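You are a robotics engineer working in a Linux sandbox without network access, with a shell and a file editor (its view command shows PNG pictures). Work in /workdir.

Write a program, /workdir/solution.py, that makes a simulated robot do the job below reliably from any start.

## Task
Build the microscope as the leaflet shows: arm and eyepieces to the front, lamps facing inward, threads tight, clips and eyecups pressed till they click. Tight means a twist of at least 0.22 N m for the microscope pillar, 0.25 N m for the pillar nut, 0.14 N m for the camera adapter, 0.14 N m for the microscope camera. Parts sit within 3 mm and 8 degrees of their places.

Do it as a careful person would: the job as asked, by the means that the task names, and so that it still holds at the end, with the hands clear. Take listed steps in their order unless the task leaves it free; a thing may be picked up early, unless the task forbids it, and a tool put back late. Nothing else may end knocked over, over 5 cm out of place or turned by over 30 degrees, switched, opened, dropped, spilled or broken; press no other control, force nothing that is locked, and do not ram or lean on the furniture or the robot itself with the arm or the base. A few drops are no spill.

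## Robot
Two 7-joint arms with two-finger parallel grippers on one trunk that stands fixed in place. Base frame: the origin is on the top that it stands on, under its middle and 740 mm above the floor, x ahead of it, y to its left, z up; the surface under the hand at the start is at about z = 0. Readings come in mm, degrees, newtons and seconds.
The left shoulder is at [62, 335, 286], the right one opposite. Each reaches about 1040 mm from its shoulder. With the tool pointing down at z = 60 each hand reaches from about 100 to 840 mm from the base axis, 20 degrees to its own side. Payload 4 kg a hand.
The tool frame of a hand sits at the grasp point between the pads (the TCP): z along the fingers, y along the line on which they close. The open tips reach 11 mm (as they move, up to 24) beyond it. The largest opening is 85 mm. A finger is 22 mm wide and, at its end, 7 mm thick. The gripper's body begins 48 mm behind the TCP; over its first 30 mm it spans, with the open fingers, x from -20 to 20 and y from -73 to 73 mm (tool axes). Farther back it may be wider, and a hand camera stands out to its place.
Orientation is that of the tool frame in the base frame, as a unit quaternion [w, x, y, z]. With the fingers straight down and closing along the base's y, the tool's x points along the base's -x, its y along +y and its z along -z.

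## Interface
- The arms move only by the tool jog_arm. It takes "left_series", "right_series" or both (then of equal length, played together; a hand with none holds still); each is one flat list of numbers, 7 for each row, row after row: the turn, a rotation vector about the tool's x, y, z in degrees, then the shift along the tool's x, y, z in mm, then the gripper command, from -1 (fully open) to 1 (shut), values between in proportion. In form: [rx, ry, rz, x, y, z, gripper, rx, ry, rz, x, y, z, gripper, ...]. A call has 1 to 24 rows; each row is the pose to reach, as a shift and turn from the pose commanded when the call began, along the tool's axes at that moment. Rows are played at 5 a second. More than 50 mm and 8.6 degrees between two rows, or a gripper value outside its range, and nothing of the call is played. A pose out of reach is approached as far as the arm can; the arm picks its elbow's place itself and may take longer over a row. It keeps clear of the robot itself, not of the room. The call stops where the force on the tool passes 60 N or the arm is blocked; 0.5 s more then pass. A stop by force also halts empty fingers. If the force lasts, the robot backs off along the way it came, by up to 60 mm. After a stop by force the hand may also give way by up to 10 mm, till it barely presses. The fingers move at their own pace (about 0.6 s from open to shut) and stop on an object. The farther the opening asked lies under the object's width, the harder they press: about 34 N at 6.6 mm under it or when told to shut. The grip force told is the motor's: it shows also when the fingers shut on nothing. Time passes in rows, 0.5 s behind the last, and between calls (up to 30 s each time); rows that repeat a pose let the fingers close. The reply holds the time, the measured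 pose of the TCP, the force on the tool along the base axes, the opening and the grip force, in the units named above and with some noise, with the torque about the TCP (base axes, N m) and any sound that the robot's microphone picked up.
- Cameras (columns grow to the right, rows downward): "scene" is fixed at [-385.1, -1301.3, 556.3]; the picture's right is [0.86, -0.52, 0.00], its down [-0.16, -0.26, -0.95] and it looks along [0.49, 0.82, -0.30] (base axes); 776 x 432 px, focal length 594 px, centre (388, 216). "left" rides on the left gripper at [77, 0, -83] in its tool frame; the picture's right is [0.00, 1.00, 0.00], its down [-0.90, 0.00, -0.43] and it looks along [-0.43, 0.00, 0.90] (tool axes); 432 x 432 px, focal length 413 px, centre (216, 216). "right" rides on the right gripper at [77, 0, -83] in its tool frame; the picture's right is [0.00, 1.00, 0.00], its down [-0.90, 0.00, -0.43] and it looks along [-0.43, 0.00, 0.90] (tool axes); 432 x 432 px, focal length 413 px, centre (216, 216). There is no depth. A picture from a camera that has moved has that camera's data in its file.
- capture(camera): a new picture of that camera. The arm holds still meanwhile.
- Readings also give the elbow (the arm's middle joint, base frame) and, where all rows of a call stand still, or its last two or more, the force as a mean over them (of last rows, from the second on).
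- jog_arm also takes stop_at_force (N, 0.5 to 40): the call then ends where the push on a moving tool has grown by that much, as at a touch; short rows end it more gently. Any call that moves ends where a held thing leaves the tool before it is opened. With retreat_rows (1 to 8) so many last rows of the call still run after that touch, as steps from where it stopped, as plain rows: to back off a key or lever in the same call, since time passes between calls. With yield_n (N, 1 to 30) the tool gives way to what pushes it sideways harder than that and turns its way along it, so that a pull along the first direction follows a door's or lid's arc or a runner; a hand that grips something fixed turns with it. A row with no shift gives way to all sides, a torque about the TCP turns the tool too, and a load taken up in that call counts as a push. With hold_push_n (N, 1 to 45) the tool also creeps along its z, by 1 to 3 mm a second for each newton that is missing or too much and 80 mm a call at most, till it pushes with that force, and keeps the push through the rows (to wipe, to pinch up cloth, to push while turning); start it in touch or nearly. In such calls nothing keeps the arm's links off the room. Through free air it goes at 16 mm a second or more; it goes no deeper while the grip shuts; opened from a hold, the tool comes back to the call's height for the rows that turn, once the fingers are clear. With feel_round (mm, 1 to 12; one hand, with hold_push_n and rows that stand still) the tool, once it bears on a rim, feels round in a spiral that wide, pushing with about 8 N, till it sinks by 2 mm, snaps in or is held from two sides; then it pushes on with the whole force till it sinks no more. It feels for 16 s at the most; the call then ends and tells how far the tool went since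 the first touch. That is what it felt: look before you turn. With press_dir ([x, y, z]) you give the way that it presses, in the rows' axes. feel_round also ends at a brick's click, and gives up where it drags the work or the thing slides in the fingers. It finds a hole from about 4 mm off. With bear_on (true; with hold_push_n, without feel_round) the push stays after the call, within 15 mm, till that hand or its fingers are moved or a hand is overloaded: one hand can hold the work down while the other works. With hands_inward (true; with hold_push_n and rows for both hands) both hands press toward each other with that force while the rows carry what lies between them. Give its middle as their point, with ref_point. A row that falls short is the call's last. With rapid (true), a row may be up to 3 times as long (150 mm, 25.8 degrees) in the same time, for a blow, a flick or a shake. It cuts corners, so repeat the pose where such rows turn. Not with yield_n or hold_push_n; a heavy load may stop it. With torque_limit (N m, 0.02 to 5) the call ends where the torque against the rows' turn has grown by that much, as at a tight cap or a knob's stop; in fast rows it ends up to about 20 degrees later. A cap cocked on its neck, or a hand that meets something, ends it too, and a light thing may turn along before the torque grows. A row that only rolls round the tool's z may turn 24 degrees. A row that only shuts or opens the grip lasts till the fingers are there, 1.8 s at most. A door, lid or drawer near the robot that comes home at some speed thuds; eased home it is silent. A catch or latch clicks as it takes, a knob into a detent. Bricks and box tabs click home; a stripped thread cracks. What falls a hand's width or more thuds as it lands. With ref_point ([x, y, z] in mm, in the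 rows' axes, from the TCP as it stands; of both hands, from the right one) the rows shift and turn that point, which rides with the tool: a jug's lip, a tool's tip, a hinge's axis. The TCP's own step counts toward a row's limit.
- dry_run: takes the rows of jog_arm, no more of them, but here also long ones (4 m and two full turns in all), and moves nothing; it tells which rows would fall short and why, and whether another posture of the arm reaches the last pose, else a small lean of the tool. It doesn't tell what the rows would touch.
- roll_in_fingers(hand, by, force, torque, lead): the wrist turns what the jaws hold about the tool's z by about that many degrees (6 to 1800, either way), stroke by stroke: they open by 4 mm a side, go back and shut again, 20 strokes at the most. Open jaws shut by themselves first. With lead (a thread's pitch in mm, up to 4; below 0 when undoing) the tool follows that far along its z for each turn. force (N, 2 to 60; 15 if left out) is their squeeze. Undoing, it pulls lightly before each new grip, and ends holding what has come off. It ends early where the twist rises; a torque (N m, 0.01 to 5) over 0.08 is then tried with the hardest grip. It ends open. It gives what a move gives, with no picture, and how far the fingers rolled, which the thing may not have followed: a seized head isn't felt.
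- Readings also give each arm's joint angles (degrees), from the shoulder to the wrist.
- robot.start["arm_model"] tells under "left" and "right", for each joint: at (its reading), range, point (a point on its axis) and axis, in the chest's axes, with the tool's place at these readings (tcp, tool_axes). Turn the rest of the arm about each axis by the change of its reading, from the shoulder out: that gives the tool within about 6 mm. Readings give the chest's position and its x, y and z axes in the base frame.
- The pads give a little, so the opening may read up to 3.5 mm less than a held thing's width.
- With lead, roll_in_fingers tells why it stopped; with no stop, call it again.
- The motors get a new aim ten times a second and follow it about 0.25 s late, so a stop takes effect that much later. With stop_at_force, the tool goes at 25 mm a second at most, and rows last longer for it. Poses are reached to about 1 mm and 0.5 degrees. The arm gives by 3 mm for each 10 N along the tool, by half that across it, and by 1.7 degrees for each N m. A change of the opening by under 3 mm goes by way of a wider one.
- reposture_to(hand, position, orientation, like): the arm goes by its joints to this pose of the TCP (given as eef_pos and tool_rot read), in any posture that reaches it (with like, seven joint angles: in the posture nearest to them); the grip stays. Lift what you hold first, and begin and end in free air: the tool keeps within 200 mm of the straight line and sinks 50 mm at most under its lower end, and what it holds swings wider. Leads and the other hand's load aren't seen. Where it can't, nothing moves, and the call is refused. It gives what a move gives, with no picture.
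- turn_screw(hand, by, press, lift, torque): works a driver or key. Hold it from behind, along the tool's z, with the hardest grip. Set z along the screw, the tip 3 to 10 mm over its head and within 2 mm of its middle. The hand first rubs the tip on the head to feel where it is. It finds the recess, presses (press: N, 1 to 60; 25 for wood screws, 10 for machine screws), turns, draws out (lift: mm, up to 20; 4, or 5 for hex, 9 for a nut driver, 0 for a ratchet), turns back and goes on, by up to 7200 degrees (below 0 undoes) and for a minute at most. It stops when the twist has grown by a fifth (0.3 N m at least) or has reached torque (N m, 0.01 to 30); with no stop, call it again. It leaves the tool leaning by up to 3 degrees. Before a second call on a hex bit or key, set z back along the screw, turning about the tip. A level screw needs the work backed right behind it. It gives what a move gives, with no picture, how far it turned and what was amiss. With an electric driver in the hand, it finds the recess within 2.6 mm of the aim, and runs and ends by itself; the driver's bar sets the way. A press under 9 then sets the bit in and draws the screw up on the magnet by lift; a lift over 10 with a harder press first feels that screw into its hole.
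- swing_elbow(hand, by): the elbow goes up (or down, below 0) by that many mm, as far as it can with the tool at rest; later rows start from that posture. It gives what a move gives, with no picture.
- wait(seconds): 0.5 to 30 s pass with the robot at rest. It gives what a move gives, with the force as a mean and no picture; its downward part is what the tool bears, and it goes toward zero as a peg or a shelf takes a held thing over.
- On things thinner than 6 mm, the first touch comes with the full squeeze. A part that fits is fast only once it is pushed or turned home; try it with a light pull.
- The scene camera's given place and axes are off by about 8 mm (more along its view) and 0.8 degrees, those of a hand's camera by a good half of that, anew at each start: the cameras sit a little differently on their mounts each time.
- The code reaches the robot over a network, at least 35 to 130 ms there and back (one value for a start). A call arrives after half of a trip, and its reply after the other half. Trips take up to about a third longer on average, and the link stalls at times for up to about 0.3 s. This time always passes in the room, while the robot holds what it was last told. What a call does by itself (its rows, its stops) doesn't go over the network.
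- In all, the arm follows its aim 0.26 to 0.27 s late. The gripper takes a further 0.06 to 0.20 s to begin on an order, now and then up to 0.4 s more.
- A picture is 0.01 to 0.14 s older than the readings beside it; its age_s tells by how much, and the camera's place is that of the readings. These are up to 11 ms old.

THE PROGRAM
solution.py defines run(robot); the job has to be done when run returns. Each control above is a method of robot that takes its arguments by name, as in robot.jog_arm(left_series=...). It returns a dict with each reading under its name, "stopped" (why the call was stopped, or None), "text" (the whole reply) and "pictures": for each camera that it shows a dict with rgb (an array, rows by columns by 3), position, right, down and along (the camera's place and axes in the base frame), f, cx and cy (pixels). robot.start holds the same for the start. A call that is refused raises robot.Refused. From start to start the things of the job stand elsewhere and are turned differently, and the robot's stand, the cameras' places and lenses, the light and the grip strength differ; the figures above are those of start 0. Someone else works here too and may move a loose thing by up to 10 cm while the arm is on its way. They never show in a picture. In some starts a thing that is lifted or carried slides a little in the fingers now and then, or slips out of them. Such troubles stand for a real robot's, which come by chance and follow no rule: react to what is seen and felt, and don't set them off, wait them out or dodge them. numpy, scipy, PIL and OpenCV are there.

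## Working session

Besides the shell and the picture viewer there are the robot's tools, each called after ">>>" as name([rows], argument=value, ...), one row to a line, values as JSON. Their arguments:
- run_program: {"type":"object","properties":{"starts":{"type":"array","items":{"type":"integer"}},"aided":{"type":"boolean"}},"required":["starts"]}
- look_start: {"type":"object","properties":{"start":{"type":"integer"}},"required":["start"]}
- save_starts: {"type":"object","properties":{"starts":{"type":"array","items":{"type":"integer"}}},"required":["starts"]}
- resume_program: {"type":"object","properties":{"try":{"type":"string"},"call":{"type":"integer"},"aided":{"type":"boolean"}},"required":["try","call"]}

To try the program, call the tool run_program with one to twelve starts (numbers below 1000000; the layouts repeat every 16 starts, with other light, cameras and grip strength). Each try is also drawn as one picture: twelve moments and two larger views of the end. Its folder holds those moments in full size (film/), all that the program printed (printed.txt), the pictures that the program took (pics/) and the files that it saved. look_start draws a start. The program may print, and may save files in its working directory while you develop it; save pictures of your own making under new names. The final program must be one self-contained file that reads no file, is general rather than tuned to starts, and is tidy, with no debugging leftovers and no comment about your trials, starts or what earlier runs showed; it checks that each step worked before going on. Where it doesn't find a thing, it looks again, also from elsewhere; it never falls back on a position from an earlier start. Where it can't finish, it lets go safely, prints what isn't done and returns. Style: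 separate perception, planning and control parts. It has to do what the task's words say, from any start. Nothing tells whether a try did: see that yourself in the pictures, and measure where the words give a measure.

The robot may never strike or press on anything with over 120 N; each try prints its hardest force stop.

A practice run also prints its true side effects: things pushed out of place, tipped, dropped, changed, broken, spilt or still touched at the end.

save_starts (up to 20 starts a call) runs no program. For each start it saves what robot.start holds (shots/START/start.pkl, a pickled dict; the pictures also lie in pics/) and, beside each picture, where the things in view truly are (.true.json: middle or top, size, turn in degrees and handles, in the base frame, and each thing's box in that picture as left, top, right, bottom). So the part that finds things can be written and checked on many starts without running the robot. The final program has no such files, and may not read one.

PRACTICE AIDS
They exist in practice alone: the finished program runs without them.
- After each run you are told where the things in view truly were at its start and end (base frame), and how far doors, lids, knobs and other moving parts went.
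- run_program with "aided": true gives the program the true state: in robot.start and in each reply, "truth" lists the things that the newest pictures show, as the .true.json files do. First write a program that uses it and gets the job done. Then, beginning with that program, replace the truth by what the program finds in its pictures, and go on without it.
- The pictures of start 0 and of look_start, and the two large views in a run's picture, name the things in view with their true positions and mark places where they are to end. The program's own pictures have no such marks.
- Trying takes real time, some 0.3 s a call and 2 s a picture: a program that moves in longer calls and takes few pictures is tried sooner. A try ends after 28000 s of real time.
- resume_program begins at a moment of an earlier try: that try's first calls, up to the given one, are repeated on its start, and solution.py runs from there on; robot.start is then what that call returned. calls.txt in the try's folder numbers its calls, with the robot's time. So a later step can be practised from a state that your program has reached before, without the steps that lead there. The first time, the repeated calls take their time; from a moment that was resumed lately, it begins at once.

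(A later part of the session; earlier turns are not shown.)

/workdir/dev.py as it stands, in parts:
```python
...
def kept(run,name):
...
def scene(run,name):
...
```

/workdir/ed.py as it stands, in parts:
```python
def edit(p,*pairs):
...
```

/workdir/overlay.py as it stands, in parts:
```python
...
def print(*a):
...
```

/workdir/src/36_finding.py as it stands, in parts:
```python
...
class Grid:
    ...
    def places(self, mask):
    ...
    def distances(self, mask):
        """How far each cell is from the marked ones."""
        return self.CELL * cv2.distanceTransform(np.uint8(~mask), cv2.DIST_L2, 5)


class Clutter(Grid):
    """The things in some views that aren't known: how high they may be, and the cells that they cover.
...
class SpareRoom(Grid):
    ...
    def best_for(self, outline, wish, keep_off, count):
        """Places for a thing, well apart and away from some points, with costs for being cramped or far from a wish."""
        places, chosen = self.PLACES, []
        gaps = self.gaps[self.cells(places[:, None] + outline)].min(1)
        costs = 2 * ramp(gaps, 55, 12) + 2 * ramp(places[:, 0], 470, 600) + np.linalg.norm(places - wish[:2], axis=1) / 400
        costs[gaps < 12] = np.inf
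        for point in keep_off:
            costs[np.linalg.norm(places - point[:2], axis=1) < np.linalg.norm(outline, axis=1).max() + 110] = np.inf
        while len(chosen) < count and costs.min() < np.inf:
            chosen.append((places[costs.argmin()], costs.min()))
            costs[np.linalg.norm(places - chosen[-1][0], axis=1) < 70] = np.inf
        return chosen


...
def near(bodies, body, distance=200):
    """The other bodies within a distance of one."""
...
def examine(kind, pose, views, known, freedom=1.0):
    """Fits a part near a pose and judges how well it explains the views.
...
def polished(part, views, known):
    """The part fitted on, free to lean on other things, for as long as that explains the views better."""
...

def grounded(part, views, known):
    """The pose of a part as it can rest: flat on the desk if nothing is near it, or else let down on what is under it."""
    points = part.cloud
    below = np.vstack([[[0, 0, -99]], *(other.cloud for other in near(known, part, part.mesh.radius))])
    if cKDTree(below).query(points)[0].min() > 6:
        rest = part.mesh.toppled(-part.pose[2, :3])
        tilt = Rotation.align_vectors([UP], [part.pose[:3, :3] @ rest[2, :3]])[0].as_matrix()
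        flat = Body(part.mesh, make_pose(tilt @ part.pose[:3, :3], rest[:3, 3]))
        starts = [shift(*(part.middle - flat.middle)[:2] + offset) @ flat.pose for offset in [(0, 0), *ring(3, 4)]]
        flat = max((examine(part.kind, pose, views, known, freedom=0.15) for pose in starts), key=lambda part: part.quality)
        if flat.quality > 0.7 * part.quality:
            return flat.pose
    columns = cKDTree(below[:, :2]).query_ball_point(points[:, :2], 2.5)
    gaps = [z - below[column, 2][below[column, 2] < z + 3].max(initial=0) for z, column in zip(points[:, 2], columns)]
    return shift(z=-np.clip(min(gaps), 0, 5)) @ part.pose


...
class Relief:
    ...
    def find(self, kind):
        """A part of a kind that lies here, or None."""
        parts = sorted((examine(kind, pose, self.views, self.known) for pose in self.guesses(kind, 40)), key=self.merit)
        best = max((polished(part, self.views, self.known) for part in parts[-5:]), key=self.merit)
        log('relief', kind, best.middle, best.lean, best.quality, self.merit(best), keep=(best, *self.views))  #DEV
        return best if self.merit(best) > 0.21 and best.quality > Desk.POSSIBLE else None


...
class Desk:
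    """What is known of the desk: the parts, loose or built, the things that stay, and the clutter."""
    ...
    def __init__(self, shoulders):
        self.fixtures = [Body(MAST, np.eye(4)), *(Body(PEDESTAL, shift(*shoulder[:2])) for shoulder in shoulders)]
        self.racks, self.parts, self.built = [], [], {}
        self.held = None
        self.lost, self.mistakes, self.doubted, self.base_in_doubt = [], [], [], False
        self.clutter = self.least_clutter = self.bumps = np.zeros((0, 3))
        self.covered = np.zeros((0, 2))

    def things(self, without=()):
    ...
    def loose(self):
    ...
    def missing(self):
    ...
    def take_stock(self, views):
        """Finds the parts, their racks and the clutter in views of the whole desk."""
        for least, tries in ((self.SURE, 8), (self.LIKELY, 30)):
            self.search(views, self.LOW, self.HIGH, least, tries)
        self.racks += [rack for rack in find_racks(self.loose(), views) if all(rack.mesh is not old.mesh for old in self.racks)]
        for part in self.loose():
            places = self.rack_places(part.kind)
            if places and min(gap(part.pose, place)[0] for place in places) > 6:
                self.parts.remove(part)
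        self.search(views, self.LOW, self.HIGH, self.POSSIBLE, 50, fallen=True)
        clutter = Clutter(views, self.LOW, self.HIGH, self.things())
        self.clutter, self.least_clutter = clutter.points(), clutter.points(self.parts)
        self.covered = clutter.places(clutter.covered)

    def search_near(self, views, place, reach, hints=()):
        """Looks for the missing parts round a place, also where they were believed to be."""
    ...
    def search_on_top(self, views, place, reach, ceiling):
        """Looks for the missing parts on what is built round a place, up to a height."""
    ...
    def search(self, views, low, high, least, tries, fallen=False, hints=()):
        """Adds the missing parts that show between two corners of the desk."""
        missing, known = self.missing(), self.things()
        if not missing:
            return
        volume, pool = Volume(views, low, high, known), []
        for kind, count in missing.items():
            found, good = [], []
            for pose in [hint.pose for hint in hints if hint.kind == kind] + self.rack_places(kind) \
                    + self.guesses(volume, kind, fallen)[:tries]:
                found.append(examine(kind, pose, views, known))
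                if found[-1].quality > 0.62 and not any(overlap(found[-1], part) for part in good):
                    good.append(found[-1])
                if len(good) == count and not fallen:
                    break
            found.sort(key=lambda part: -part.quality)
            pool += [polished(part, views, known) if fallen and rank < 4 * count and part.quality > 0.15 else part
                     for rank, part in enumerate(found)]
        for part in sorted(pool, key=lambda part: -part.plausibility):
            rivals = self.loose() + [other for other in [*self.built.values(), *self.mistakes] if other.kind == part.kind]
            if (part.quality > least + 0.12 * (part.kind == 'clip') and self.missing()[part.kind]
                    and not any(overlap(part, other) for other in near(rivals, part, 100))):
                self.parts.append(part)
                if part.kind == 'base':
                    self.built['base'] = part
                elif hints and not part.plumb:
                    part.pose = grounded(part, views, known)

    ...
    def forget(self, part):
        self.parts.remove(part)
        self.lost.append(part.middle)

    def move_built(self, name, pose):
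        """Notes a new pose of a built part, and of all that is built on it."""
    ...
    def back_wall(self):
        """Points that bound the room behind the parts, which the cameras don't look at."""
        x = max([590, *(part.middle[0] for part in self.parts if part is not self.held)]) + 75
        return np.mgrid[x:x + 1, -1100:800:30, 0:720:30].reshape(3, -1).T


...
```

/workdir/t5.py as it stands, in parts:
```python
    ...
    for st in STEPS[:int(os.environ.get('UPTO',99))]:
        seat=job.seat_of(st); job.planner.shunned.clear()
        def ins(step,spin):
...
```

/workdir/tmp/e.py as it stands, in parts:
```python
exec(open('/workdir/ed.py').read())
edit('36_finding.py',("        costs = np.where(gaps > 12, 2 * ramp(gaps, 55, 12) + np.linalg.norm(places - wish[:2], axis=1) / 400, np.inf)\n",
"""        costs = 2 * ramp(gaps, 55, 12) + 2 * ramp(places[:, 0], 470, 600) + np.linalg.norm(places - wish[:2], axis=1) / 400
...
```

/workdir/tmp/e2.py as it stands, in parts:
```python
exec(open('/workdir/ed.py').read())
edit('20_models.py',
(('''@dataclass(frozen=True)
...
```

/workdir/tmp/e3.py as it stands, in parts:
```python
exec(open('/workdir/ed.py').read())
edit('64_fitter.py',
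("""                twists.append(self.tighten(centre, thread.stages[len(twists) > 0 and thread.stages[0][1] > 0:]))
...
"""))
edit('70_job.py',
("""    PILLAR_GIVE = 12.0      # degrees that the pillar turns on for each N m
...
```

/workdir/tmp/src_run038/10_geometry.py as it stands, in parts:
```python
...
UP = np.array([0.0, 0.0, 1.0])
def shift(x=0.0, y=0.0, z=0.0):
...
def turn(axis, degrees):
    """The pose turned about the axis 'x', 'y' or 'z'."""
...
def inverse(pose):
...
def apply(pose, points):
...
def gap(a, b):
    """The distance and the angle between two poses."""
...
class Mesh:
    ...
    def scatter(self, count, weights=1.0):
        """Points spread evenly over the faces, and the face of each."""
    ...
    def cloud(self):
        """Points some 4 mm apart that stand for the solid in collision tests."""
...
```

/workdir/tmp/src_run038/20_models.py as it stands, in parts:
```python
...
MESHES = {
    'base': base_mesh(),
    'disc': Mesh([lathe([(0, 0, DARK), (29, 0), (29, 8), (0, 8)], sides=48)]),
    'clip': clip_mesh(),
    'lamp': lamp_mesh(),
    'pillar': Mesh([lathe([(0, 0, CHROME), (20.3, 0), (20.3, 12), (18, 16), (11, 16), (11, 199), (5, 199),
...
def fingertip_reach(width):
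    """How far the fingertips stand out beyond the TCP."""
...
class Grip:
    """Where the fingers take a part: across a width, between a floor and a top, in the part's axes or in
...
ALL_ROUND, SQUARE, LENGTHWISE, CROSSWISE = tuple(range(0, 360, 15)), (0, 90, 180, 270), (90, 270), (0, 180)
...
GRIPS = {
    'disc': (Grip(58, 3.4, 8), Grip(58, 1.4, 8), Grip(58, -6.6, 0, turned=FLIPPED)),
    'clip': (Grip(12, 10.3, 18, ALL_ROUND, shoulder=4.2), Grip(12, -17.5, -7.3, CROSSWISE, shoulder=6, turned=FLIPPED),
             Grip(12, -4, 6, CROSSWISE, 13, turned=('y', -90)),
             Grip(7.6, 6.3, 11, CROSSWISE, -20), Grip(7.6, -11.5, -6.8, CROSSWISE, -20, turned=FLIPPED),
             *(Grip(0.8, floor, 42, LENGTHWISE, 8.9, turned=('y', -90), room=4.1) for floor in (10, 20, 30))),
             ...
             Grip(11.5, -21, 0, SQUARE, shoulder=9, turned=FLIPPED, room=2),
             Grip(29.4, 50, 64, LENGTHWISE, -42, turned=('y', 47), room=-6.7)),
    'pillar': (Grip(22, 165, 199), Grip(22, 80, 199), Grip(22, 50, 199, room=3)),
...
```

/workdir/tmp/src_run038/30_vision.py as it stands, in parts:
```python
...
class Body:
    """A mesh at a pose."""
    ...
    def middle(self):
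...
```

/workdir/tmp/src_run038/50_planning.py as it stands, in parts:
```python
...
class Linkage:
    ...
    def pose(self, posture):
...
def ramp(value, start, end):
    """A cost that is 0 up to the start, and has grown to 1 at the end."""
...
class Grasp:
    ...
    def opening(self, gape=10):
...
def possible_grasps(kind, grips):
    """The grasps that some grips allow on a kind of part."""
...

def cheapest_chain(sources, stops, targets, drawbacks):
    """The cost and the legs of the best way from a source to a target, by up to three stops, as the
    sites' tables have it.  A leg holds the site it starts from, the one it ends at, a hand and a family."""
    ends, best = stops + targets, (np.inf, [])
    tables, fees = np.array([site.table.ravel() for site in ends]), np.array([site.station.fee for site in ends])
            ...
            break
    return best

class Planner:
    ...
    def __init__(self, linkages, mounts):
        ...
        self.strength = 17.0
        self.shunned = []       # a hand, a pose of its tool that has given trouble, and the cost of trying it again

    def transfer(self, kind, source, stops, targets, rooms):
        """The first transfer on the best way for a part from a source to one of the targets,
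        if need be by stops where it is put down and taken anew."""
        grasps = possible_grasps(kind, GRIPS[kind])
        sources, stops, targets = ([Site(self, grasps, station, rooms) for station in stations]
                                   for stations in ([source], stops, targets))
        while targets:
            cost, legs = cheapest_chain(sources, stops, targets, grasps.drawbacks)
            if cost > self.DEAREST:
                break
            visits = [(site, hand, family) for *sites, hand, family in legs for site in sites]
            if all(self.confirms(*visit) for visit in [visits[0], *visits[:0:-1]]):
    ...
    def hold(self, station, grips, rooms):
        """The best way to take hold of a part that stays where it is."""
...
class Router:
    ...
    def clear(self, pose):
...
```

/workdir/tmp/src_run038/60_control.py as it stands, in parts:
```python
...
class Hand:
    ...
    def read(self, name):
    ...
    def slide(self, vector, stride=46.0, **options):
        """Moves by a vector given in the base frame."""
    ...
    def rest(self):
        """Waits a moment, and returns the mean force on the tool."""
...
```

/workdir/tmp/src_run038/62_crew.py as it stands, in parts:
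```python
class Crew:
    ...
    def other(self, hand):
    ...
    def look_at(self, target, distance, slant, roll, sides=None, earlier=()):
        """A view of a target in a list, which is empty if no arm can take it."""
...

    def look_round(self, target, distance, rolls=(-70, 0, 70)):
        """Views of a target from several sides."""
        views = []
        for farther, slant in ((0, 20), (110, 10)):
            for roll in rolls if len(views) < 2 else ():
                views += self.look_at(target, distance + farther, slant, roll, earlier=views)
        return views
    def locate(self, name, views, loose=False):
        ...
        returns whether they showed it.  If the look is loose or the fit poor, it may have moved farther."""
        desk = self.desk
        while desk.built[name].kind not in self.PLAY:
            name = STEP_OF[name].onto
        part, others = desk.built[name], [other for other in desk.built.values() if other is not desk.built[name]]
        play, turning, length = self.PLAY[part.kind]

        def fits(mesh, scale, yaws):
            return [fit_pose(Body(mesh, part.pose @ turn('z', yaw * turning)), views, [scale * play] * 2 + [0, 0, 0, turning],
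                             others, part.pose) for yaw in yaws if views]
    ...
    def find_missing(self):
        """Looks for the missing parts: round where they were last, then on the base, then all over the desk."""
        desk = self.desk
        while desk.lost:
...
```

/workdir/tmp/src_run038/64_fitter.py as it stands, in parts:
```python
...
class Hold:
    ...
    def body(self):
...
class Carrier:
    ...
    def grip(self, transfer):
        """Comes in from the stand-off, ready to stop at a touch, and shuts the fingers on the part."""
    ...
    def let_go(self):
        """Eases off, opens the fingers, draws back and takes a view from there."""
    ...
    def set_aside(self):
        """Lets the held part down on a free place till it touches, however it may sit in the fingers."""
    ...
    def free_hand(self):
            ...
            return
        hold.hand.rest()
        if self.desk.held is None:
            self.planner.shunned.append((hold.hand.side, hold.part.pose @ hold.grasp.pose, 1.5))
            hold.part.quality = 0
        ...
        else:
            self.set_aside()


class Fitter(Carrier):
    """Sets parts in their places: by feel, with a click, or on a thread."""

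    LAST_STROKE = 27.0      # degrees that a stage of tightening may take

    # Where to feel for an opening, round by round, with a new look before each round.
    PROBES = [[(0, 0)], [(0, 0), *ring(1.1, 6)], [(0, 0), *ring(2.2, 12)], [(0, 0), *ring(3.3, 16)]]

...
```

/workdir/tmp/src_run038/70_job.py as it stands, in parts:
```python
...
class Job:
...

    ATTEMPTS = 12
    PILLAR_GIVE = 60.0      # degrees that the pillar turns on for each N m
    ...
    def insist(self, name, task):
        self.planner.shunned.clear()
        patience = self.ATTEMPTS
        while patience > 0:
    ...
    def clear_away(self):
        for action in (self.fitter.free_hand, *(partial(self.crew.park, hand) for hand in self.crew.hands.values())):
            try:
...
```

```bash
cd /workdir && cat > tmp/v2.py <<'EOF'
exec(open('/workdir/dev.py').read())
V0,parts,racks=scene('038_start99','s1460'); p0=parts[-1]; known=parts[:-1]+racks
print(p0.kind,p0.middle,p0.pose[:3,2])
for s in ('s1460','s1472'):
    V=scene('038_start99',s)[0]
    print(s,polished(examine(p0.kind,p0.pose,V,known),V,known).quality)
    for lean in (20,35):
      for yaw in range(0,360,45):
        t=time.time()
        T=shift(*p0.middle)@turn('z',yaw)@turn('y',lean)@turn('z',-yaw)@shift(*-p0.middle)@p0.pose
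        T=shift(z=-apply(T,p0.mesh.cloud)[:,2].min())@T
        a=examine(p0.kind,T,V,known,2.5); b=polished(a,V,known)
        print(lean,yaw,'%.2f %.2f'%(a.quality,b.quality),b.middle,b.pose[:3,2],'%.2fs'%(time.time()-t))
EOF
OMP_NUM_THREADS=1 timeout 300 python3 tmp/v2.py
```

```text
eyepiece [ 209.79 -551.92   16.31] [1.   0.06 0.02]
s1460 0.3924166619312771
20 0 0.47 0.47 [ 208.1  -553.64   22.9 ] [ 0.97  0.11 -0.22] 0.29s
20 45 0.45 0.45 [ 208.56 -552.62   19.91] [ 0.99  0.08 -0.15] 0.29s
20 90 0.39 0.39 [ 209.79 -552.4    16.15] [0.99 0.11 0.03] 0.20s
20 135 0.37 0.39 [ 210.01 -552.83   16.11] [0.99 0.14 0.07] 0.30s
20 180 0.62 0.62 [ 208.18 -554.3    22.32] [ 0.85 -0.04  0.53] 0.30s
20 225 0.35 0.39 [ 209.91 -552.91   16.2 ] [0.99 0.14 0.06] 0.40s
20 270 0.39 0.40 [ 209.83 -552.91   16.23] [0.99 0.14 0.04] 0.29s
20 315 0.45 0.45 [ 208.8  -552.56   19.17] [ 0.99  0.09 -0.12] 0.29s
35 0 0.39 0.39 [ 211.09 -553.41   25.28] [ 0.85  0.1  -0.51] 0.20s
35 45 0.43 0.43 [ 207.6  -553.     25.41] [ 0.96  0.01 -0.29] 0.29s
35 90 0.38 0.40 [ 209.7  -552.85   16.53] [0.99 0.15 0.03] 0.29s
35 135 0.64 0.64 [ 208.16 -554.3    22.73] [ 0.85 -0.04  0.53] 0.30s
35 180 0.62 0.62 [ 208.28 -554.46   22.25] [ 0.84 -0.04  0.54] 0.21s
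35 225 0.63 0.63 [ 208.19 -553.77   22.25] [ 0.85 -0.07  0.52] 0.21s
35 270 0.37 0.39 [ 209.83 -552.54   16.17] [0.99 0.12 0.04] 0.30s
35 315 0.45 0.45 [ 208.21 -554.52   26.64] [ 0.96  0.11 -0.25] 0.29s
s1472 0.2758742651837102
20 0 0.18 0.18 [ 209.43 -549.17   21.95] [ 0.95  0.19 -0.26] 0.21s
20 45 0.18 0.18 [ 209.67 -549.15   21.6 ] [ 0.96  0.14 -0.23] 0.21s
20 90 0.26 0.26 [ 210.16 -550.46   17.24] [0.96 0.23 0.18] 0.30s
20 135 0.58 0.58 [ 208.48 -554.26   22.52] [ 0.85 -0.05  0.52] 0.31s
20 180 0.58 0.58 [ 208.49 -554.24   22.52] [ 0.85 -0.05  0.52] 0.31s
20 225 0.57 0.57 [ 208.5  -554.3    22.53] [ 0.85 -0.05  0.53] 0.31s
20 270 0.27 0.27 [ 210.27 -550.04   16.76] [0.95 0.25 0.17] 0.30s
20 315 0.19 0.19 [ 208.95 -550.7    23.48] [ 0.97  0.14 -0.19] 0.20s
35 0 0.14 0.14 [ 211.67 -552.65   24.14] [ 0.86  0.03 -0.51] 0.20s
35 45 0.17 0.19 [ 209.01 -548.83   21.5 ] [ 0.94  0.2  -0.29] 0.31s
35 90 0.26 0.26 [ 210.12 -550.3    16.91] [0.96 0.26 0.14] 0.30s
35 135 0.58 0.58 [ 208.47 -554.29   22.54] [ 0.85 -0.05  0.52] 0.31s
35 180 0.57 0.57 [ 208.5  -554.2    22.52] [ 0.85 -0.05  0.53] 0.22s
35 225 0.56 0.56 [ 208.47 -554.17   22.53] [ 0.85 -0.06  0.52] 0.22s
35 270 0.26 0.26 [ 210.22 -550.34   17.05] [0.95 0.24 0.18] 0.31s
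35 315 0.20 0.29 [ 210.07 -556.17   27.36] [ 0.94  0.32 -0.09] 0.41s
```

```bash
cd /workdir && cat > tmp/e1.py <<'EOF'
exec(open('/workdir/ed.py').read())
edit('36_finding.py',
 ("return self.CELL * cv2.distanceTransform(np.uint8(~mask), cv2.DIST_L2, 5)",
  "return self.CELL * np.minimum(cv2.distanceTransform(np.uint8(~mask), cv2.DIST_L2, 5), sum(self.shape))"),
 ('''def grounded(part, views, known):''',
  '''def propped(part, views, known):
    """The polished part, or the same leaning on a thing beside it, if that explains the views better."""
    best = polished(part, views, known)
    for _ in range(2):
        if best.quality > Desk.SURE or not any(touch(best, other, 12) for other in near(known, best, best.mesh.radius + 12)):
            break
        tilts = (turn('z', yaw) @ turn('y', 30) @ turn('z', -yaw) for yaw in range(0, 360, 60))
        tilted = [Body(best.mesh, shift(*best.middle) @ tilt @ shift(*-best.middle) @ best.pose) for tilt in tilts]
        poses = [shift(z=best.cloud[:, 2].min() - body.cloud[:, 2].min()) @ body.pose for body in tilted]
        rival = max((examine(best.kind, pose, views, known, freedom=2.5) for pose in poses), key=lambda part: part.quality)
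        if rival.quality < best.quality + 0.06:
            break
        best = polished(rival, views, known)
    return best


def touch(body, other, play):
    return cKDTree(other.cloud).query(body.cloud, distance_upper_bound=play)[0].min() < play


def grounded(part, views, known):'''),
 ("best = max((polished(part, self.views, self.known) for part in parts[-5:]), key=self.merit)",
  "best = max((propped(part, self.views, self.known) for part in parts[-5:]), key=self.merit)"),
 ("pool += [polished(part, views, known) if fallen", "pool += [propped(part, views, known) if fallen"),
 ('''        x = max([590, *(part.middle[0] for part in self.parts if part is not self.held)]) + 75
        return np.mgrid[x:x + 1, -1100:800:30, 0:720:30].reshape(3, -1).T''',
  '''        self.depth = max([self.depth, *(part.middle[0] + 75 for part in self.parts if part.quality > self.LIKELY)])
        return np.mgrid[0:1, -1100:800:30, 0:720:30].reshape(3, -1).T + [self.depth, 0, 0]'''),
 ('''        self.held = None
        self.lost,''','''        self.held, self.depth = None, 665.0
        self.lost,'''),
 ("costs = 2 * ramp(gaps, 55, 12) + 2 * ramp(places[:, 0], 470, 600) + np.linalg.norm(places - wish[:2], axis=1) / 400",
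  "costs = (2 * ramp(gaps, 55, 12) + 2 * ramp(places[:, 0], 470, 600) + ramp(places[:, 0], 200, 90)\n                 + np.linalg.norm(places - wish[:2], axis=1) / 400)"),
)
edit('20_models.py',
 ("Grip(29.4, 50, 64, LENGTHWISE, -42, turned=('y', 47), room=-6.7))", "Grip(29.4, 50, 64, LENGTHWISE, -42, turned=('y', 47), room=-6.7, tilts=(70, -70, 90, -90)))"))
EOF
python3 tmp/e1.py; cat > tmp/v3.py <<'EOF'
exec(open('/workdir/dev.py').read())
G=possible_grasps('lamp',GRIPS['lamp'])
print([(g.azimuth,g.tilt,g.shallow,round(g.length,1)) for g in G.grasps if g.grip is GRIPS['lamp'][3]])
# for every grasp: what width would the pads really close to, by the model?
for kind,grips in GRIPS.items():
    G=possible_grasps(kind,grips); P=MESHES[kind].scatter(60000)[0]; bad=[]
    for i in G.bounds[:-1]:
        g=G.grasps[i]; L=apply(inverse(g.pose),P); tip=fingertip_reach(g.grip.width)
        m=(abs(L[:,0])<11-1)&(L[:,2]<tip-1)&(L[:,2]>tip-38)&(abs(L[:,1])<g.opening()/2)
        lo,hi=(L[m,1].min(),L[m,1].max()) if m.any() else (0,0)
        if abs(hi-lo-g.grip.width)>1.5 or abs(hi+lo)>2: bad.append((grips.index(g.grip),g.azimuth,g.tilt,'s'*g.shallow,round(lo,1),round(hi,1)))
    print(kind,len(G.bounds)-1,len(bad),[tuple(map(lambda x:x if isinstance(x,(str,int)) else float(x),b)) for b in bad[:40]])
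EOF
OMP_NUM_THREADS=1 timeout 300 python3 tmp/v3.py
```

```text
[(90, 70, False, np.float64(14.0)), (90, 70, True, np.float64(9.8)), (90, -70, False, np.float64(14.0)), (90, -70, True, np.float64(9.8)), (90, 90, False, np.float64(14.0)), (90, 90, True, np.float64(14.0)), (90, -90, False, np.float64(14.0)), (90, -90, True, np.float64(14.0)), (270, 70, False, np.float64(14.0)), (270, 70, True, np.float64(9.8)), (270, -70, False, np.float64(14.0)), (270, -70, True, np.float64(9.8)), (270, 90, False, np.float64(14.0)), (270, 90, True, np.float64(14.0)), (270, -90, False, np.float64(14.0)), (270, -90, True, np.float64(14.0))]
disc 45 0 []
clip 724 8 [(0, 15, -35, 's', -8.4, 6.0), (0, 15, -45, 's', -8.3, 6.0), (0, 165, 35, 's', -8.5, 6.0), (0, 165, 45, 's', -8.3, 6.0), (0, 195, 35, 's', -6.0, 8.4), (0, 195, 45, 's', -6.0, 8.3), (0, 345, -35, 's', -6.0, 8.5), (0, 345, -45, 's', -6.0, 8.3)]
lamp 248 6 [(1, 0, 35, 's', -9.0, 9.0), (1, 0, 70, '', -8.8, 8.8), (1, 0, 70, 's', -9.0, 8.9), (1, 180, -35, 's', -9.0, 9.0), (1, 180, -70, '', -8.8, 8.8), (1, 180, -70, 's', -8.9, 9.0)]
pillar 44 0 []
sleeve 39 0 []
arm 141 0 []
collar 17 0 []
nut 32 0 []
zoom 46 1 [(2, 0, 70, '', -28.9, 28.8)]
head 696 0 []
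relay 65 0 []
adapter 51 0 []
camera 47 0 []
eyepiece 42 0 []
eyecup 40 19 [(0, 0, 0, '', -18.5, 18.5), (0, 0, 15, '', -18.5, 18.5), (0, 0, -15, '', -18.5, 18.5), (0, 0, 25, '', -18.5, 18.5), (0, 0, -25, '', -18.5, 18.5), (0, 0, 35, '', -18.5, 18.5), (0, 0, 35, 's', -18.5, 18.5), (0, 0, -35, '', -18.5, 18.5), (0, 0, -35, 's', -18.5, 18.5), (0, 0, 45, '', -18.5, 18.5), (0, 0, 45, 's', -18.5, 18.5), (0, 0, -45, '', -18.5, 18.5), (0, 0, -45, 's', -18.5, 18.5), (0, 0, 55, '', -18.5, 18.5), (0, 0, -55, '', -18.5, 18.5), (0, 0, 70, '', -18.5, 18.5), (0, 0, -70, '', -18.5, 18.5), (0, 0, 90, '', -18.5, 18.5), (0, 0, -90, '', -18.5, 18.5)]
```

```bash
cd /workdir && cat > tmp/e2.py <<'EOF'
exec(open('/workdir/ed.py').read())
edit('50_planning.py',
 ('''        self.shunned = []       # a hand, a pose of its tool that has given trouble, and the cost of trying it again
''','''        self.shunned = []       # a hand, a pose of its tool that has given trouble, and the cost of trying it again
        self.failed = []        # the grasps that have not held

    def start_afresh(self):
        self.shunned.clear()
        self.failed.clear()

    def drawbacks(self, grasps):
        """The drawback of each family of grasps.  It grows each time that such a grasp fails."""
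        failures = Counter((grasp.grip, abs(grasp.tilt)) for grasp in self.failed)
        leaders = (grasps.grasps[index] for index in grasps.bounds[:-1])
        return grasps.drawbacks * [min(1 + 2 * failures[grasp.grip, abs(grasp.tilt)], 5) for grasp in leaders]
'''),
 ('''        grasps = possible_grasps(kind, GRIPS[kind])
        sources, stops''','''        grasps = possible_grasps(kind, GRIPS[kind])
        drawbacks = self.drawbacks(grasps)
        sources, stops'''),
 ("cheapest_chain(sources, stops, targets, grasps.drawbacks)","cheapest_chain(sources, stops, targets, drawbacks)"))
edit('64_fitter.py',
 ('''        hold.hand.rest()
        if self.desk.held is None:''','''        hold.hand.rest()
        self.planner.failed.append(hold.grasp)
        if self.desk.held is None:'''),
 ('''        else:
            self.set_aside()
''','''        else:
            self.set_aside()

    def abandon(self):
        """Lets a part that is still held down where it is, till it touches, and lets go."""
        if self.hold:
            self.tare = self.hold.hand.rest()
            self.hold.hand.slide(-(self.hold.body.cloud[:, 2].min() + 5) * UP, self.BRISK, stop_at_force=3)
            self.let_go()
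'''))
edit('70_job.py',
 ("        self.planner.shunned.clear()\n        patience","        self.planner.start_afresh()\n        patience"),
 ("ATTEMPTS = 12","ATTEMPTS = 20"),
 ('''        for action in (self.fitter.free_hand, *(partial(self.crew.park, hand) for hand in self.crew.hands.values())):''',
  '''        parking = (partial(self.crew.park, hand) for hand in self.crew.hands.values())
        for action in (self.fitter.free_hand, self.fitter.abandon, *parking):'''))
EOF
python3 tmp/e2.py; cat src/60_control.py; grep -v '^ *[0-9]* *[0-9]*   \(lower\|force\)' runs/038_start96/log.txt | sed -n '/fit the pillar nut/,$p;' | cut -c1-200 | head -20
```

```text
# ======================================================================
# Control
# ======================================================================

class Trouble(Exception):
    """Something didn't go as planned."""


class OutOfReach(Trouble):
    """No hand can get at a part."""


class NotFound(Trouble):
    """A search of the whole desk hasn't shown a part."""


def spaced(poses, count):
    return [poses[i] for i in np.unique(np.linspace(0, len(poses) - 1, count).astype(int))]


def paced(poses, stride, swing):
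    """Poses along a path, one for each row, that start and end gently."""
    costs = [max(distance / stride, angle / swing) for distance, angle in map(gap, poses, poses[1:])]
    marks = np.r_[0, np.cumsum(costs)] + 1e-9 * np.arange(len(poses))
    count = int(np.ceil(marks[-1] + (1.2 if marks[-1] > 1 else 0)))
    paces = np.minimum(np.minimum(np.arange(count), np.arange(count)[::-1]) * 0.6 + 0.4, 1)
    places = np.interp(np.cumsum(paces) / paces.sum() * marks[-1], marks, np.arange(len(poses)))
    return [between(poses[i], poses[i + 1], place - i) for place in places for i in [min(int(place), len(poses) - 2)]]


class Hand:
    """An arm with its gripper and its camera."""

    GIVE = np.array([0.15, 0.15, 0.3])      # mm for each N along the tool's axes

    def __init__(self, robot, readings, sounds, side):
        self.robot, self.readings, self.sounds, self.side = robot, readings, sounds, side
        self.linkage = Linkage(robot.start, side)
        self.mount = inverse(self.pose) @ View(robot.start['pictures'][side], side).told
        self.mount_error = np.eye(4)
        self.command = -1.0
        self.came_from = self.pose

    def read(self, name):
        return np.array(self.readings[f'{self.side}_{name}'], float)

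    @property
    def pose(self):
        return make_pose(Rotation.from_quat(np.roll(self.read('tool_rot'), -1)).as_matrix(), self.read('eef_pos'))

    @property
    def width(self):
        return float(self.read('width'))

    @property
    def roll(self):
        return self.read('joint angles')[6] * self.linkage.signs[6]

    def deflection(self, force):
        """How far a force on the tool moves it."""
        axes = self.pose[:3, :3]
        return axes @ (self.GIVE * (force @ axes))

    def call(self, control, **arguments):
        reply = getattr(self.robot, control)(**arguments)
        self.readings.update(reply)
        self.sounds += re.findall('snap|click|pop', str(reply.get('sound') or reply.get('heard') or ''))
        return reply

    def series(self, moves, commands=None):
        """The rows for some moves, with turns that go on past half a turn."""
        values, last = [], np.zeros(3)
        for move, command in zip(moves, commands or itertools.repeat(self.command)):
            offset, rotation = np.split(to_twist(move), 2)
            last = min(rotation, rotation - 360 * unit(rotation), key=lambda vector: np.linalg.norm(vector - last))
            values += [*last, *offset, command]
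        return {f'{self.side}_series': [float(value) for value in values]}

    def play(self, poses, widths=None, **options):
        """Plays a row for each pose, with the fingers at some widths or as they were last aimed.
        Returns why the rows were stopped, or None."""
        origin = self.pose
        commands = [self.aim_fingers(width) for width in widths] if widths else [self.command] * len(poses)
        for first in range(0, len(poses), 23):
            chunk = slice(first, first + 23)
            stopped = self.call('jog_arm', **self.series(inverse(origin) @ poses[chunk], commands[chunk]), **options)['stopped']
            if stopped:
                return stopped
            origin = poses[chunk][-1]
        return None

    def reaches(self, poses):
        """Whether the arm could go through some poses."""
        try:
            return 'fall short' not in self.robot.dry_run(**self.series(inverse(self.pose) @ poses))['text']
        except self.robot.Refused:
            return False

    def follow(self, poses, stride=46.0, **options):
        return self.play(paced(poses, stride, 8.0), **options)

    def glide(self, goal, stride=46.0, **options):
        return self.follow([self.pose, goal], stride, **options)

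    def slide(self, vector, stride=46.0, **options):
        """Moves by a vector given in the base frame."""
        return self.glide(shift(*vector) @ self.pose, stride, **options)

    def twist(self, centre, degrees, pace, **options):
        """Turns clockwise about the upright line through a point."""
        shares = np.linspace(0, 1, int(np.ceil(abs(degrees) / pace)) + 1)[1:]
        return self.play([shift(*centre[:2]) @ turn('z', -degrees * share) @ shift(*-centre[:2]) @ self.pose
                          for share in shares], **options)

    def press(self, direction, force):
        self.play([self.pose] * 4, hold_push_n=force, press_dir=(direction @ self.pose[:3, :3]).tolist())

    def bear_down(self, force):
        """Presses down till the force is reached, also if the fingers first slide along what they hold."""
        for _ in range(4):
            self.press(-UP, force)
            if self.read('ft_force')[2] > 0.85 * force:
                break

    def rest(self):
        """Waits a moment, and returns the mean force on the tool."""
        self.call('wait', seconds=0.5)
        return self.read('mean force')

    def torque_about(self, centre):
        """The torque on the tool about the upright line through a point."""
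        return np.cross(self.pose[:3, 3] - centre, self.read('ft_force'))[2] / 1000 + self.read('torque')[2]

    def settle(self, goal, tolerance=0.4):
        """Trims the pose till it is at the goal."""
        self.rest()
        for _ in range(3):
            distance, angle = gap(self.pose, goal)
            if distance < tolerance and angle < 0.3:
                break
            self.glide(goal)

    def aim_fingers(self, width):
        """Sets the opening that the fingers take during the next move."""
        self.command = float(np.clip(1 - width / 42.5, -1, 1))
        return self.command

    def set_opening(self, width):
        self.aim_fingers(width)
        self.play([self.pose] * 2)
        for _ in range(4):
            before = self.width
            self.rest()
            if abs(self.width - before) < 0.7:
                break

    def look(self):
        for _ in range(4):
            before = self.pose
            self.rest()
            if gap(before, self.pose)[0] < 0.5:
                break
        picture = self.robot.capture(camera=self.side)['pictures'][self.side]
        fingers = Body(Mesh([block(*box, DARK) for box in finger_boxes(self.width)]), self.pose)
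        return View(picture, self.side, self.mount_error, [fingers])

    def reposture(self, goal):
        rotation = np.roll(Rotation.from_matrix(goal[:3, :3]).as_quat(), 1)
        self.call('reposture_to', hand=self.side, position=goal[:3, 3].tolist(), orientation=rotation.tolist(),
                  like=(self.linkage.joints(goal) * self.linkage.signs).tolist())

    @property
    def contorted(self):
        """Whether the arm has got into another kind of posture than the one that the plans count on."""
        return abs(wrap(self.read('joint angles')[0] - self.linkage.joints(self.pose)[0] * self.linkage.signs[0])) > 60

    def raise_elbow(self):
        """Brings the elbow back up if it has swung aside."""
        joints = self.linkage.joints(self.pose)
        if np.linalg.norm(self.read('elbow') - self.linkage.elbow(joints)) > 60:
            self.call('swing_elbow', hand=self.side, by=300)
 860   1118 ===== fit the pillar nut real 1020 cpu 64
 863   1118 plan nut left grip 0 tilt 0 az 0 len 12.60 cost 2.27
 867   1124 seen nut [-0.44  1.02  0.   -0.    0.   -0.  ] 0.54 k0867_61
 880   1138 grip 39.80 40.7 [-0.01  0.05  0.04] [ 0.25 -0.24 -0.71  0.11 -0.23 -0.27]
 882   1139 in hand [-0.39  0.2   0.2  -0.21 -0.   -0.  ] 0.32 k0882_62
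 883   1142 no passage left False ight_joint angles: [-50.6, 13.1, 38.1, 84.7, -8.0, 85.2, 8.7]
right_elbow: [117.6, -410.9, 690.4]
left joints allow a turn about the tool's z of: [140.0, -260.0]
chest position: [0.2, -0.1, 285.8]
chest axes: [[1.0, 0.0, 0.0], [0.0, 1.0, 0.0], [0.0, 0.0, 1.0]]
 883   1142 PRINT Trying to fit the pillar nut: there is no clear way for the arm.
 885   1148 no passage left False ight_joint angles: [-50.6, 13.1, 38.1, 84.7, -8.0, 85.2, 8.7]
right_elbow: [117.6, -410.9, 690.4]
left joints allow a turn about the tool's z of: [140.0, -260.0]
chest position: [0.2, -0.1, 285.8]
chest axes: [[1.0, 0.0, 0.0], [0.0, 1.0, 0.0], [0.0, 0.0, 1.0]]
 885   1148 PRINT Trying to fit the pillar nut: there is no clear way for the arm.
 887   1155 no passage left False ight_joint angles: [-50.6, 13.1, 38.1, 84.7, -8.0, 85.2, 8.7]
right_elbow: [117.6, -410.9, 690.4]
left joints allow a turn about the tool's z of: [140.0, -260.0]
```

```bash
cd /workdir && cat > tmp/e3.py <<'EOF'
exec(open('/workdir/ed.py').read())
edit('36_finding.py',
 ('''        self.depth = max([self.depth, *(part.middle[0] + 75 for part in self.parts if part.quality > self.LIKELY)])
        return np.mgrid[0:1, -1100:800:30, 0:720:30].reshape(3, -1).T + [self.depth, 0, 0]''',
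  '''        x = max([self.farthest, *(part.middle[0] for part in self.parts)]) + 75
        return np.mgrid[0:1, -1100:800:30, 0:720:30].reshape(3, -1).T + [x, 0, 0]'''),
 ("self.held, self.depth = None, 665.0\n        self.lost, self.mistakes, self.doubted, self.base_in_doubt = [], [], [], False",
  "self.held, self.farthest, self.last_places = None, 590.0, {}\n        self.lost, self.mistakes, self.doubted, self.base_in_doubt = [], [], [], False"),
 ('''        clutter = Clutter(views, self.LOW, self.HIGH, self.things())
''','''        self.farthest = max([self.farthest, *(part.middle[0] for part in self.parts if part.quality > self.LIKELY)])
        clutter = Clutter(views, self.LOW, self.HIGH, self.things())
'''),
 ('''        self.lost.append(part.middle)
''','''        self.lost.append(part.middle)
        self.last_places[part.kind] = part.middle
'''))
edit('62_crew.py',
 ('''    def look_round(self, target, distance, rolls=(-70, 0, 70)):
        """Views of a target from several sides."""
        views = []
        for farther, slant in ((0, 20), (110, 10)):
            for roll in rolls if len(views) < 2 else ():
                views += self.look_at(target, distance + farther, slant, roll, earlier=views)''',
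  '''    def look_round(self, target, distance, rolls=(-70, 0, 70), slant=20):
        """Views of a target from several sides."""
        views = []
        for farther, steeper in ((0, 0), (110, 10)):
            for roll in rolls if len(views) < 2 else ():
                views += self.look_at(target, distance + farther, slant - steeper, roll, earlier=views)'''),
 ('''        desk = self.desk
        while desk.lost:
            place = desk.lost.pop()
            if desk.missing():
                views = self.look_round(place * [1, 1, 0], 430)
''','''        desk = self.desk
        look = partial(self.look_round, distance=430) if desk.lost else partial(self.look_round, distance=330, slant=40)
        desk.lost = desk.lost or [place for kind, place in desk.last_places.items() if desk.missing()[kind]]
        while desk.lost:
            place = desk.lost.pop()
            if desk.missing():
                views = look(place * [1, 1, 0])
'''),
 ('''        """Looks for the missing parts: round where they were last, then on the base, then all over the desk."""''',
  '''        """Looks for the missing parts: round where they were last, then on the base, then all over the desk.
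        A search that is repeated looks from elsewhere."""'''))
EOF
python3 tmp/e3.py; cat > tmp/v4.py <<'EOF'
exec(open('/workdir/dev.py').read())
def mk(parts,racks,built):
    d=Desk([np.array([62,335,286]),np.array([62,-335,286])]); d.parts=list(parts); d.racks=racks
    d.built={n:min([p for p in parts if p.kind==b.kind],key=lambda p:gap(p.pose,b.pose)[0]) for n,b in built.items()}; return d
R='038_start99'; V0,parts,racks=scene(R,'s1460'); _,_,built=kept(R,'k1446_121')
def show(d,t): print([(p.kind,p.middle,round(p.lean),round(p.quality,2)) for p in d.loose() if p.kind=='eyepiece'],'%.1fs'%(time.time()-t))
for s in('s1460','s1497'):
    d=mk(parts[:-1],racks,built); t=time.time(); d.search_near(scene(R,s)[0],np.array([230,-560,0]),220); show(d,t)
d=mk(parts[:-1],racks,built); t=time.time(); d.search_near(scene(R,'s1472')[0],parts[-1].middle,70,[parts[-1]]); show(d,t)
for k in('k1446_121','k1511','k1635'):
    d=mk(parts[:-1],racks,built); t=time.time(); stage=apply(d.built['base'].pose,25*UP); d.search_on_top(kept(R,k)[1],stage,140,45); show(d,t)
EOF
OMP_NUM_THREADS=1 timeout 400 python3 tmp/v4.py; cat t3.py
```

```text
[('eyepiece', array([ 208.19, -553.81,   22.68]), 58, np.float64(0.65))] 8.6s
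[('eyepiece', array([ 208.19, -553.78,   22.69]), 58, np.float64(0.64))] 8.3s
[('eyepiece', array([ 208.51, -554.33,   21.24]), 58, np.float64(0.57))] 8.5s
relief eyepiece [ 231.8  -554.05   43.81] 147.5949122191418 0.35976007419759043 0.16958563200439017
[] 11.9s
relief eyepiece [ 216.24 -540.97   21.15] 63.8917221622127 0.45777967271684245 0.22163193773363432
[('eyepiece', array([ 216.24, -540.97,   21.15]), 64, np.float64(0.46))] 11.3s
relief eyepiece [ 219.07 -564.61   33.42] 114.80914182797105 0.5032462087871068 0.26757028759504753
[('eyepiece', array([ 219.07, -564.61,   33.42]), 115, np.float64(0.5))] 13.0s
exec(open('/workdir/dev.py').read())
LATEST={int(r.split('start')[1])%16:os.path.basename(r) for r in sorted(glob.glob('/workdir/runs/03[67]_*'))}
def first_scene(run): return scene(run,sorted(glob.glob(f'/workdir/runs/{run}/keep/s*.pkl'))[0].split('/')[-1][:-4])
if 't3' in sys.argv[0]:
  for n in map(int,sys.argv[1:]):
    V=first_scene(LATEST[n])[0]; T=truth(n); t=time.time()
    D=Desk([np.array([62,335,286]),np.array([62,-335,286])]); D.take_stock(V); F=D.parts
    def tag(q):
        nr=min(T,key=lambda e:np.linalg.norm(q.middle[:2]-e[1][:2])); d=np.linalg.norm(q.middle[:2]-nr[1][:2])
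        return '%s %.2f'%(q.kind,q.quality)+(' L%d z%.1f'%(q.lean,q.pose[2,3]) if q.lean>5 else '')+((('' if d<3 else ' d%d'%d) if nr[0]==q.kind else ' ON-'+nr[0]) if d<30 else ' (%d,%d)'%tuple(q.middle[:2]))
    print(n,'%.0fs'%(time.time()-t),list(D.missing()),len(D.racks),len(D.clutter),' | '.join(tag(q) for q in F if q.quality<.48 or 'ON-' in tag(q) or ' d' in tag(q) or ' L' in tag(q)),flush=True)
    pickle.dump(dict(parts=[(q.kind,q.pose,q.quality) for q in F],racks=[(r.mesh is LAMP_RACK,r.pose) for r in D.racks],clutter=D.clutter,least=D.least_clutter,covered=D.covered),open(f'/workdir/tmp/desk_{n}.pkl','wb'))
```

```bash
cd /workdir && export OMP_NUM_THREADS=1; (timeout 560 python3 t3.py 0 5 7 8 9 > tmp/o1.txt 2>&1 &  timeout 560 python3 t3.py 10 12 13 14 > tmp/o2.txt 2>&1; wait); cat tmp/o1.txt tmp/o2.txt
```

```text
0 26s [] 2 14585 lamp 0.55 L90 z11.2
5 25s [] 2 17401 clip 0.86 L14 z2.8
7 27s [] 2 18768 clip 0.66 L90 z6.1
8 25s [] 2 17603 clip 0.63 L90 z9.1
9 35s [] 2 16882 lamp 0.62 L89 z11.3
10 26s [] 2 16945 lamp 0.53 L90 z10.6
12 38s [] 2 16243 clip 0.69 L93 z6.9 (241,85) | lamp 0.53 L92 z11.7 (414,299)
13 33s [] 2 15957 clip 0.73 L94 z7.3 | lamp 0.58 L89 z11.3
14 24s [] 2 17761 clip 0.70 L89 z6.0
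```

```bash
cd /workdir && export OMP_NUM_THREADS=1; sed -i 's/job.planner.shunned.clear()/job.planner.start_afresh()/' t5.py; (UPTO=10 timeout 300 python3 t5.py 0 13 > tmp/o1.txt 2>&1 & UPTO=5 timeout 300 python3 t5.py 10 12 7 > tmp/o2.txt 2>&1; wait); cat tmp/o1.txt tmp/o2.txt; python3 mk.py fails=14 && python3 -m py_compile solution.py && rm -rf tmp/src_run039 && cp -r src tmp/src_run039; df -h /workdir | tail -1
```

```text
0 13s disc R0:0/1.4, clip R0:0/1.4, clip R0:0/1.4, lamp R0:15/2.1, lamp* R2:90/12.0>(234,60), lamp* L0:-45/5.1, pill R0:0/2.1, !C, [pillar L:45/2.0], slee R0:45/2.9, arm L0:0/1.4, coll L0:0/1.4, nut L0:0/2.3, [us arm R0:55/2.6]
13 14s disc R0:45/2.9, clip R0:15/2.5, clip* L5:90/28.4>(544,-222), clip* R0:45/9.5, lamp R0:15/1.9, lamp* R3:-70/13.3>(508,-227), lamp* R0:55/4.6, pill R0:0/1.4, [pillar R:45/1.6], slee R0:45/2.9, arm R0:0/1.8, coll R0:0/1.4, nut R0:0/1.8, [us arm R1:55/5.4]
10 7s disc R0:0/2.9, clip R0:0/1.9, clip R0:0/1.9, lamp L0:-15/1.8, lamp* L2:-90/20.4>(369,-70), lamp* R0:35/12.0@, lamp R0:15/1.9
12 11s disc R0:0/1.4, clip R0:0/1.4, clip* R0:-90/13.6>(115,2), clip* R0:-45/7.5, lamp R1:0/2.2, lamp* L1:70/18.4>(189,-419), lamp* L0:45/4.2
7 6s disc R0:45/2.9, clip L0:-15/2.1, clip* L0:-90/13.3>(190,-87), clip* L0:-45/6.5, lamp L0:-15/1.9, lamp R0:15/1.8
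3429 lines
/dev/vda        252G  7.0G   75G   9% /
```

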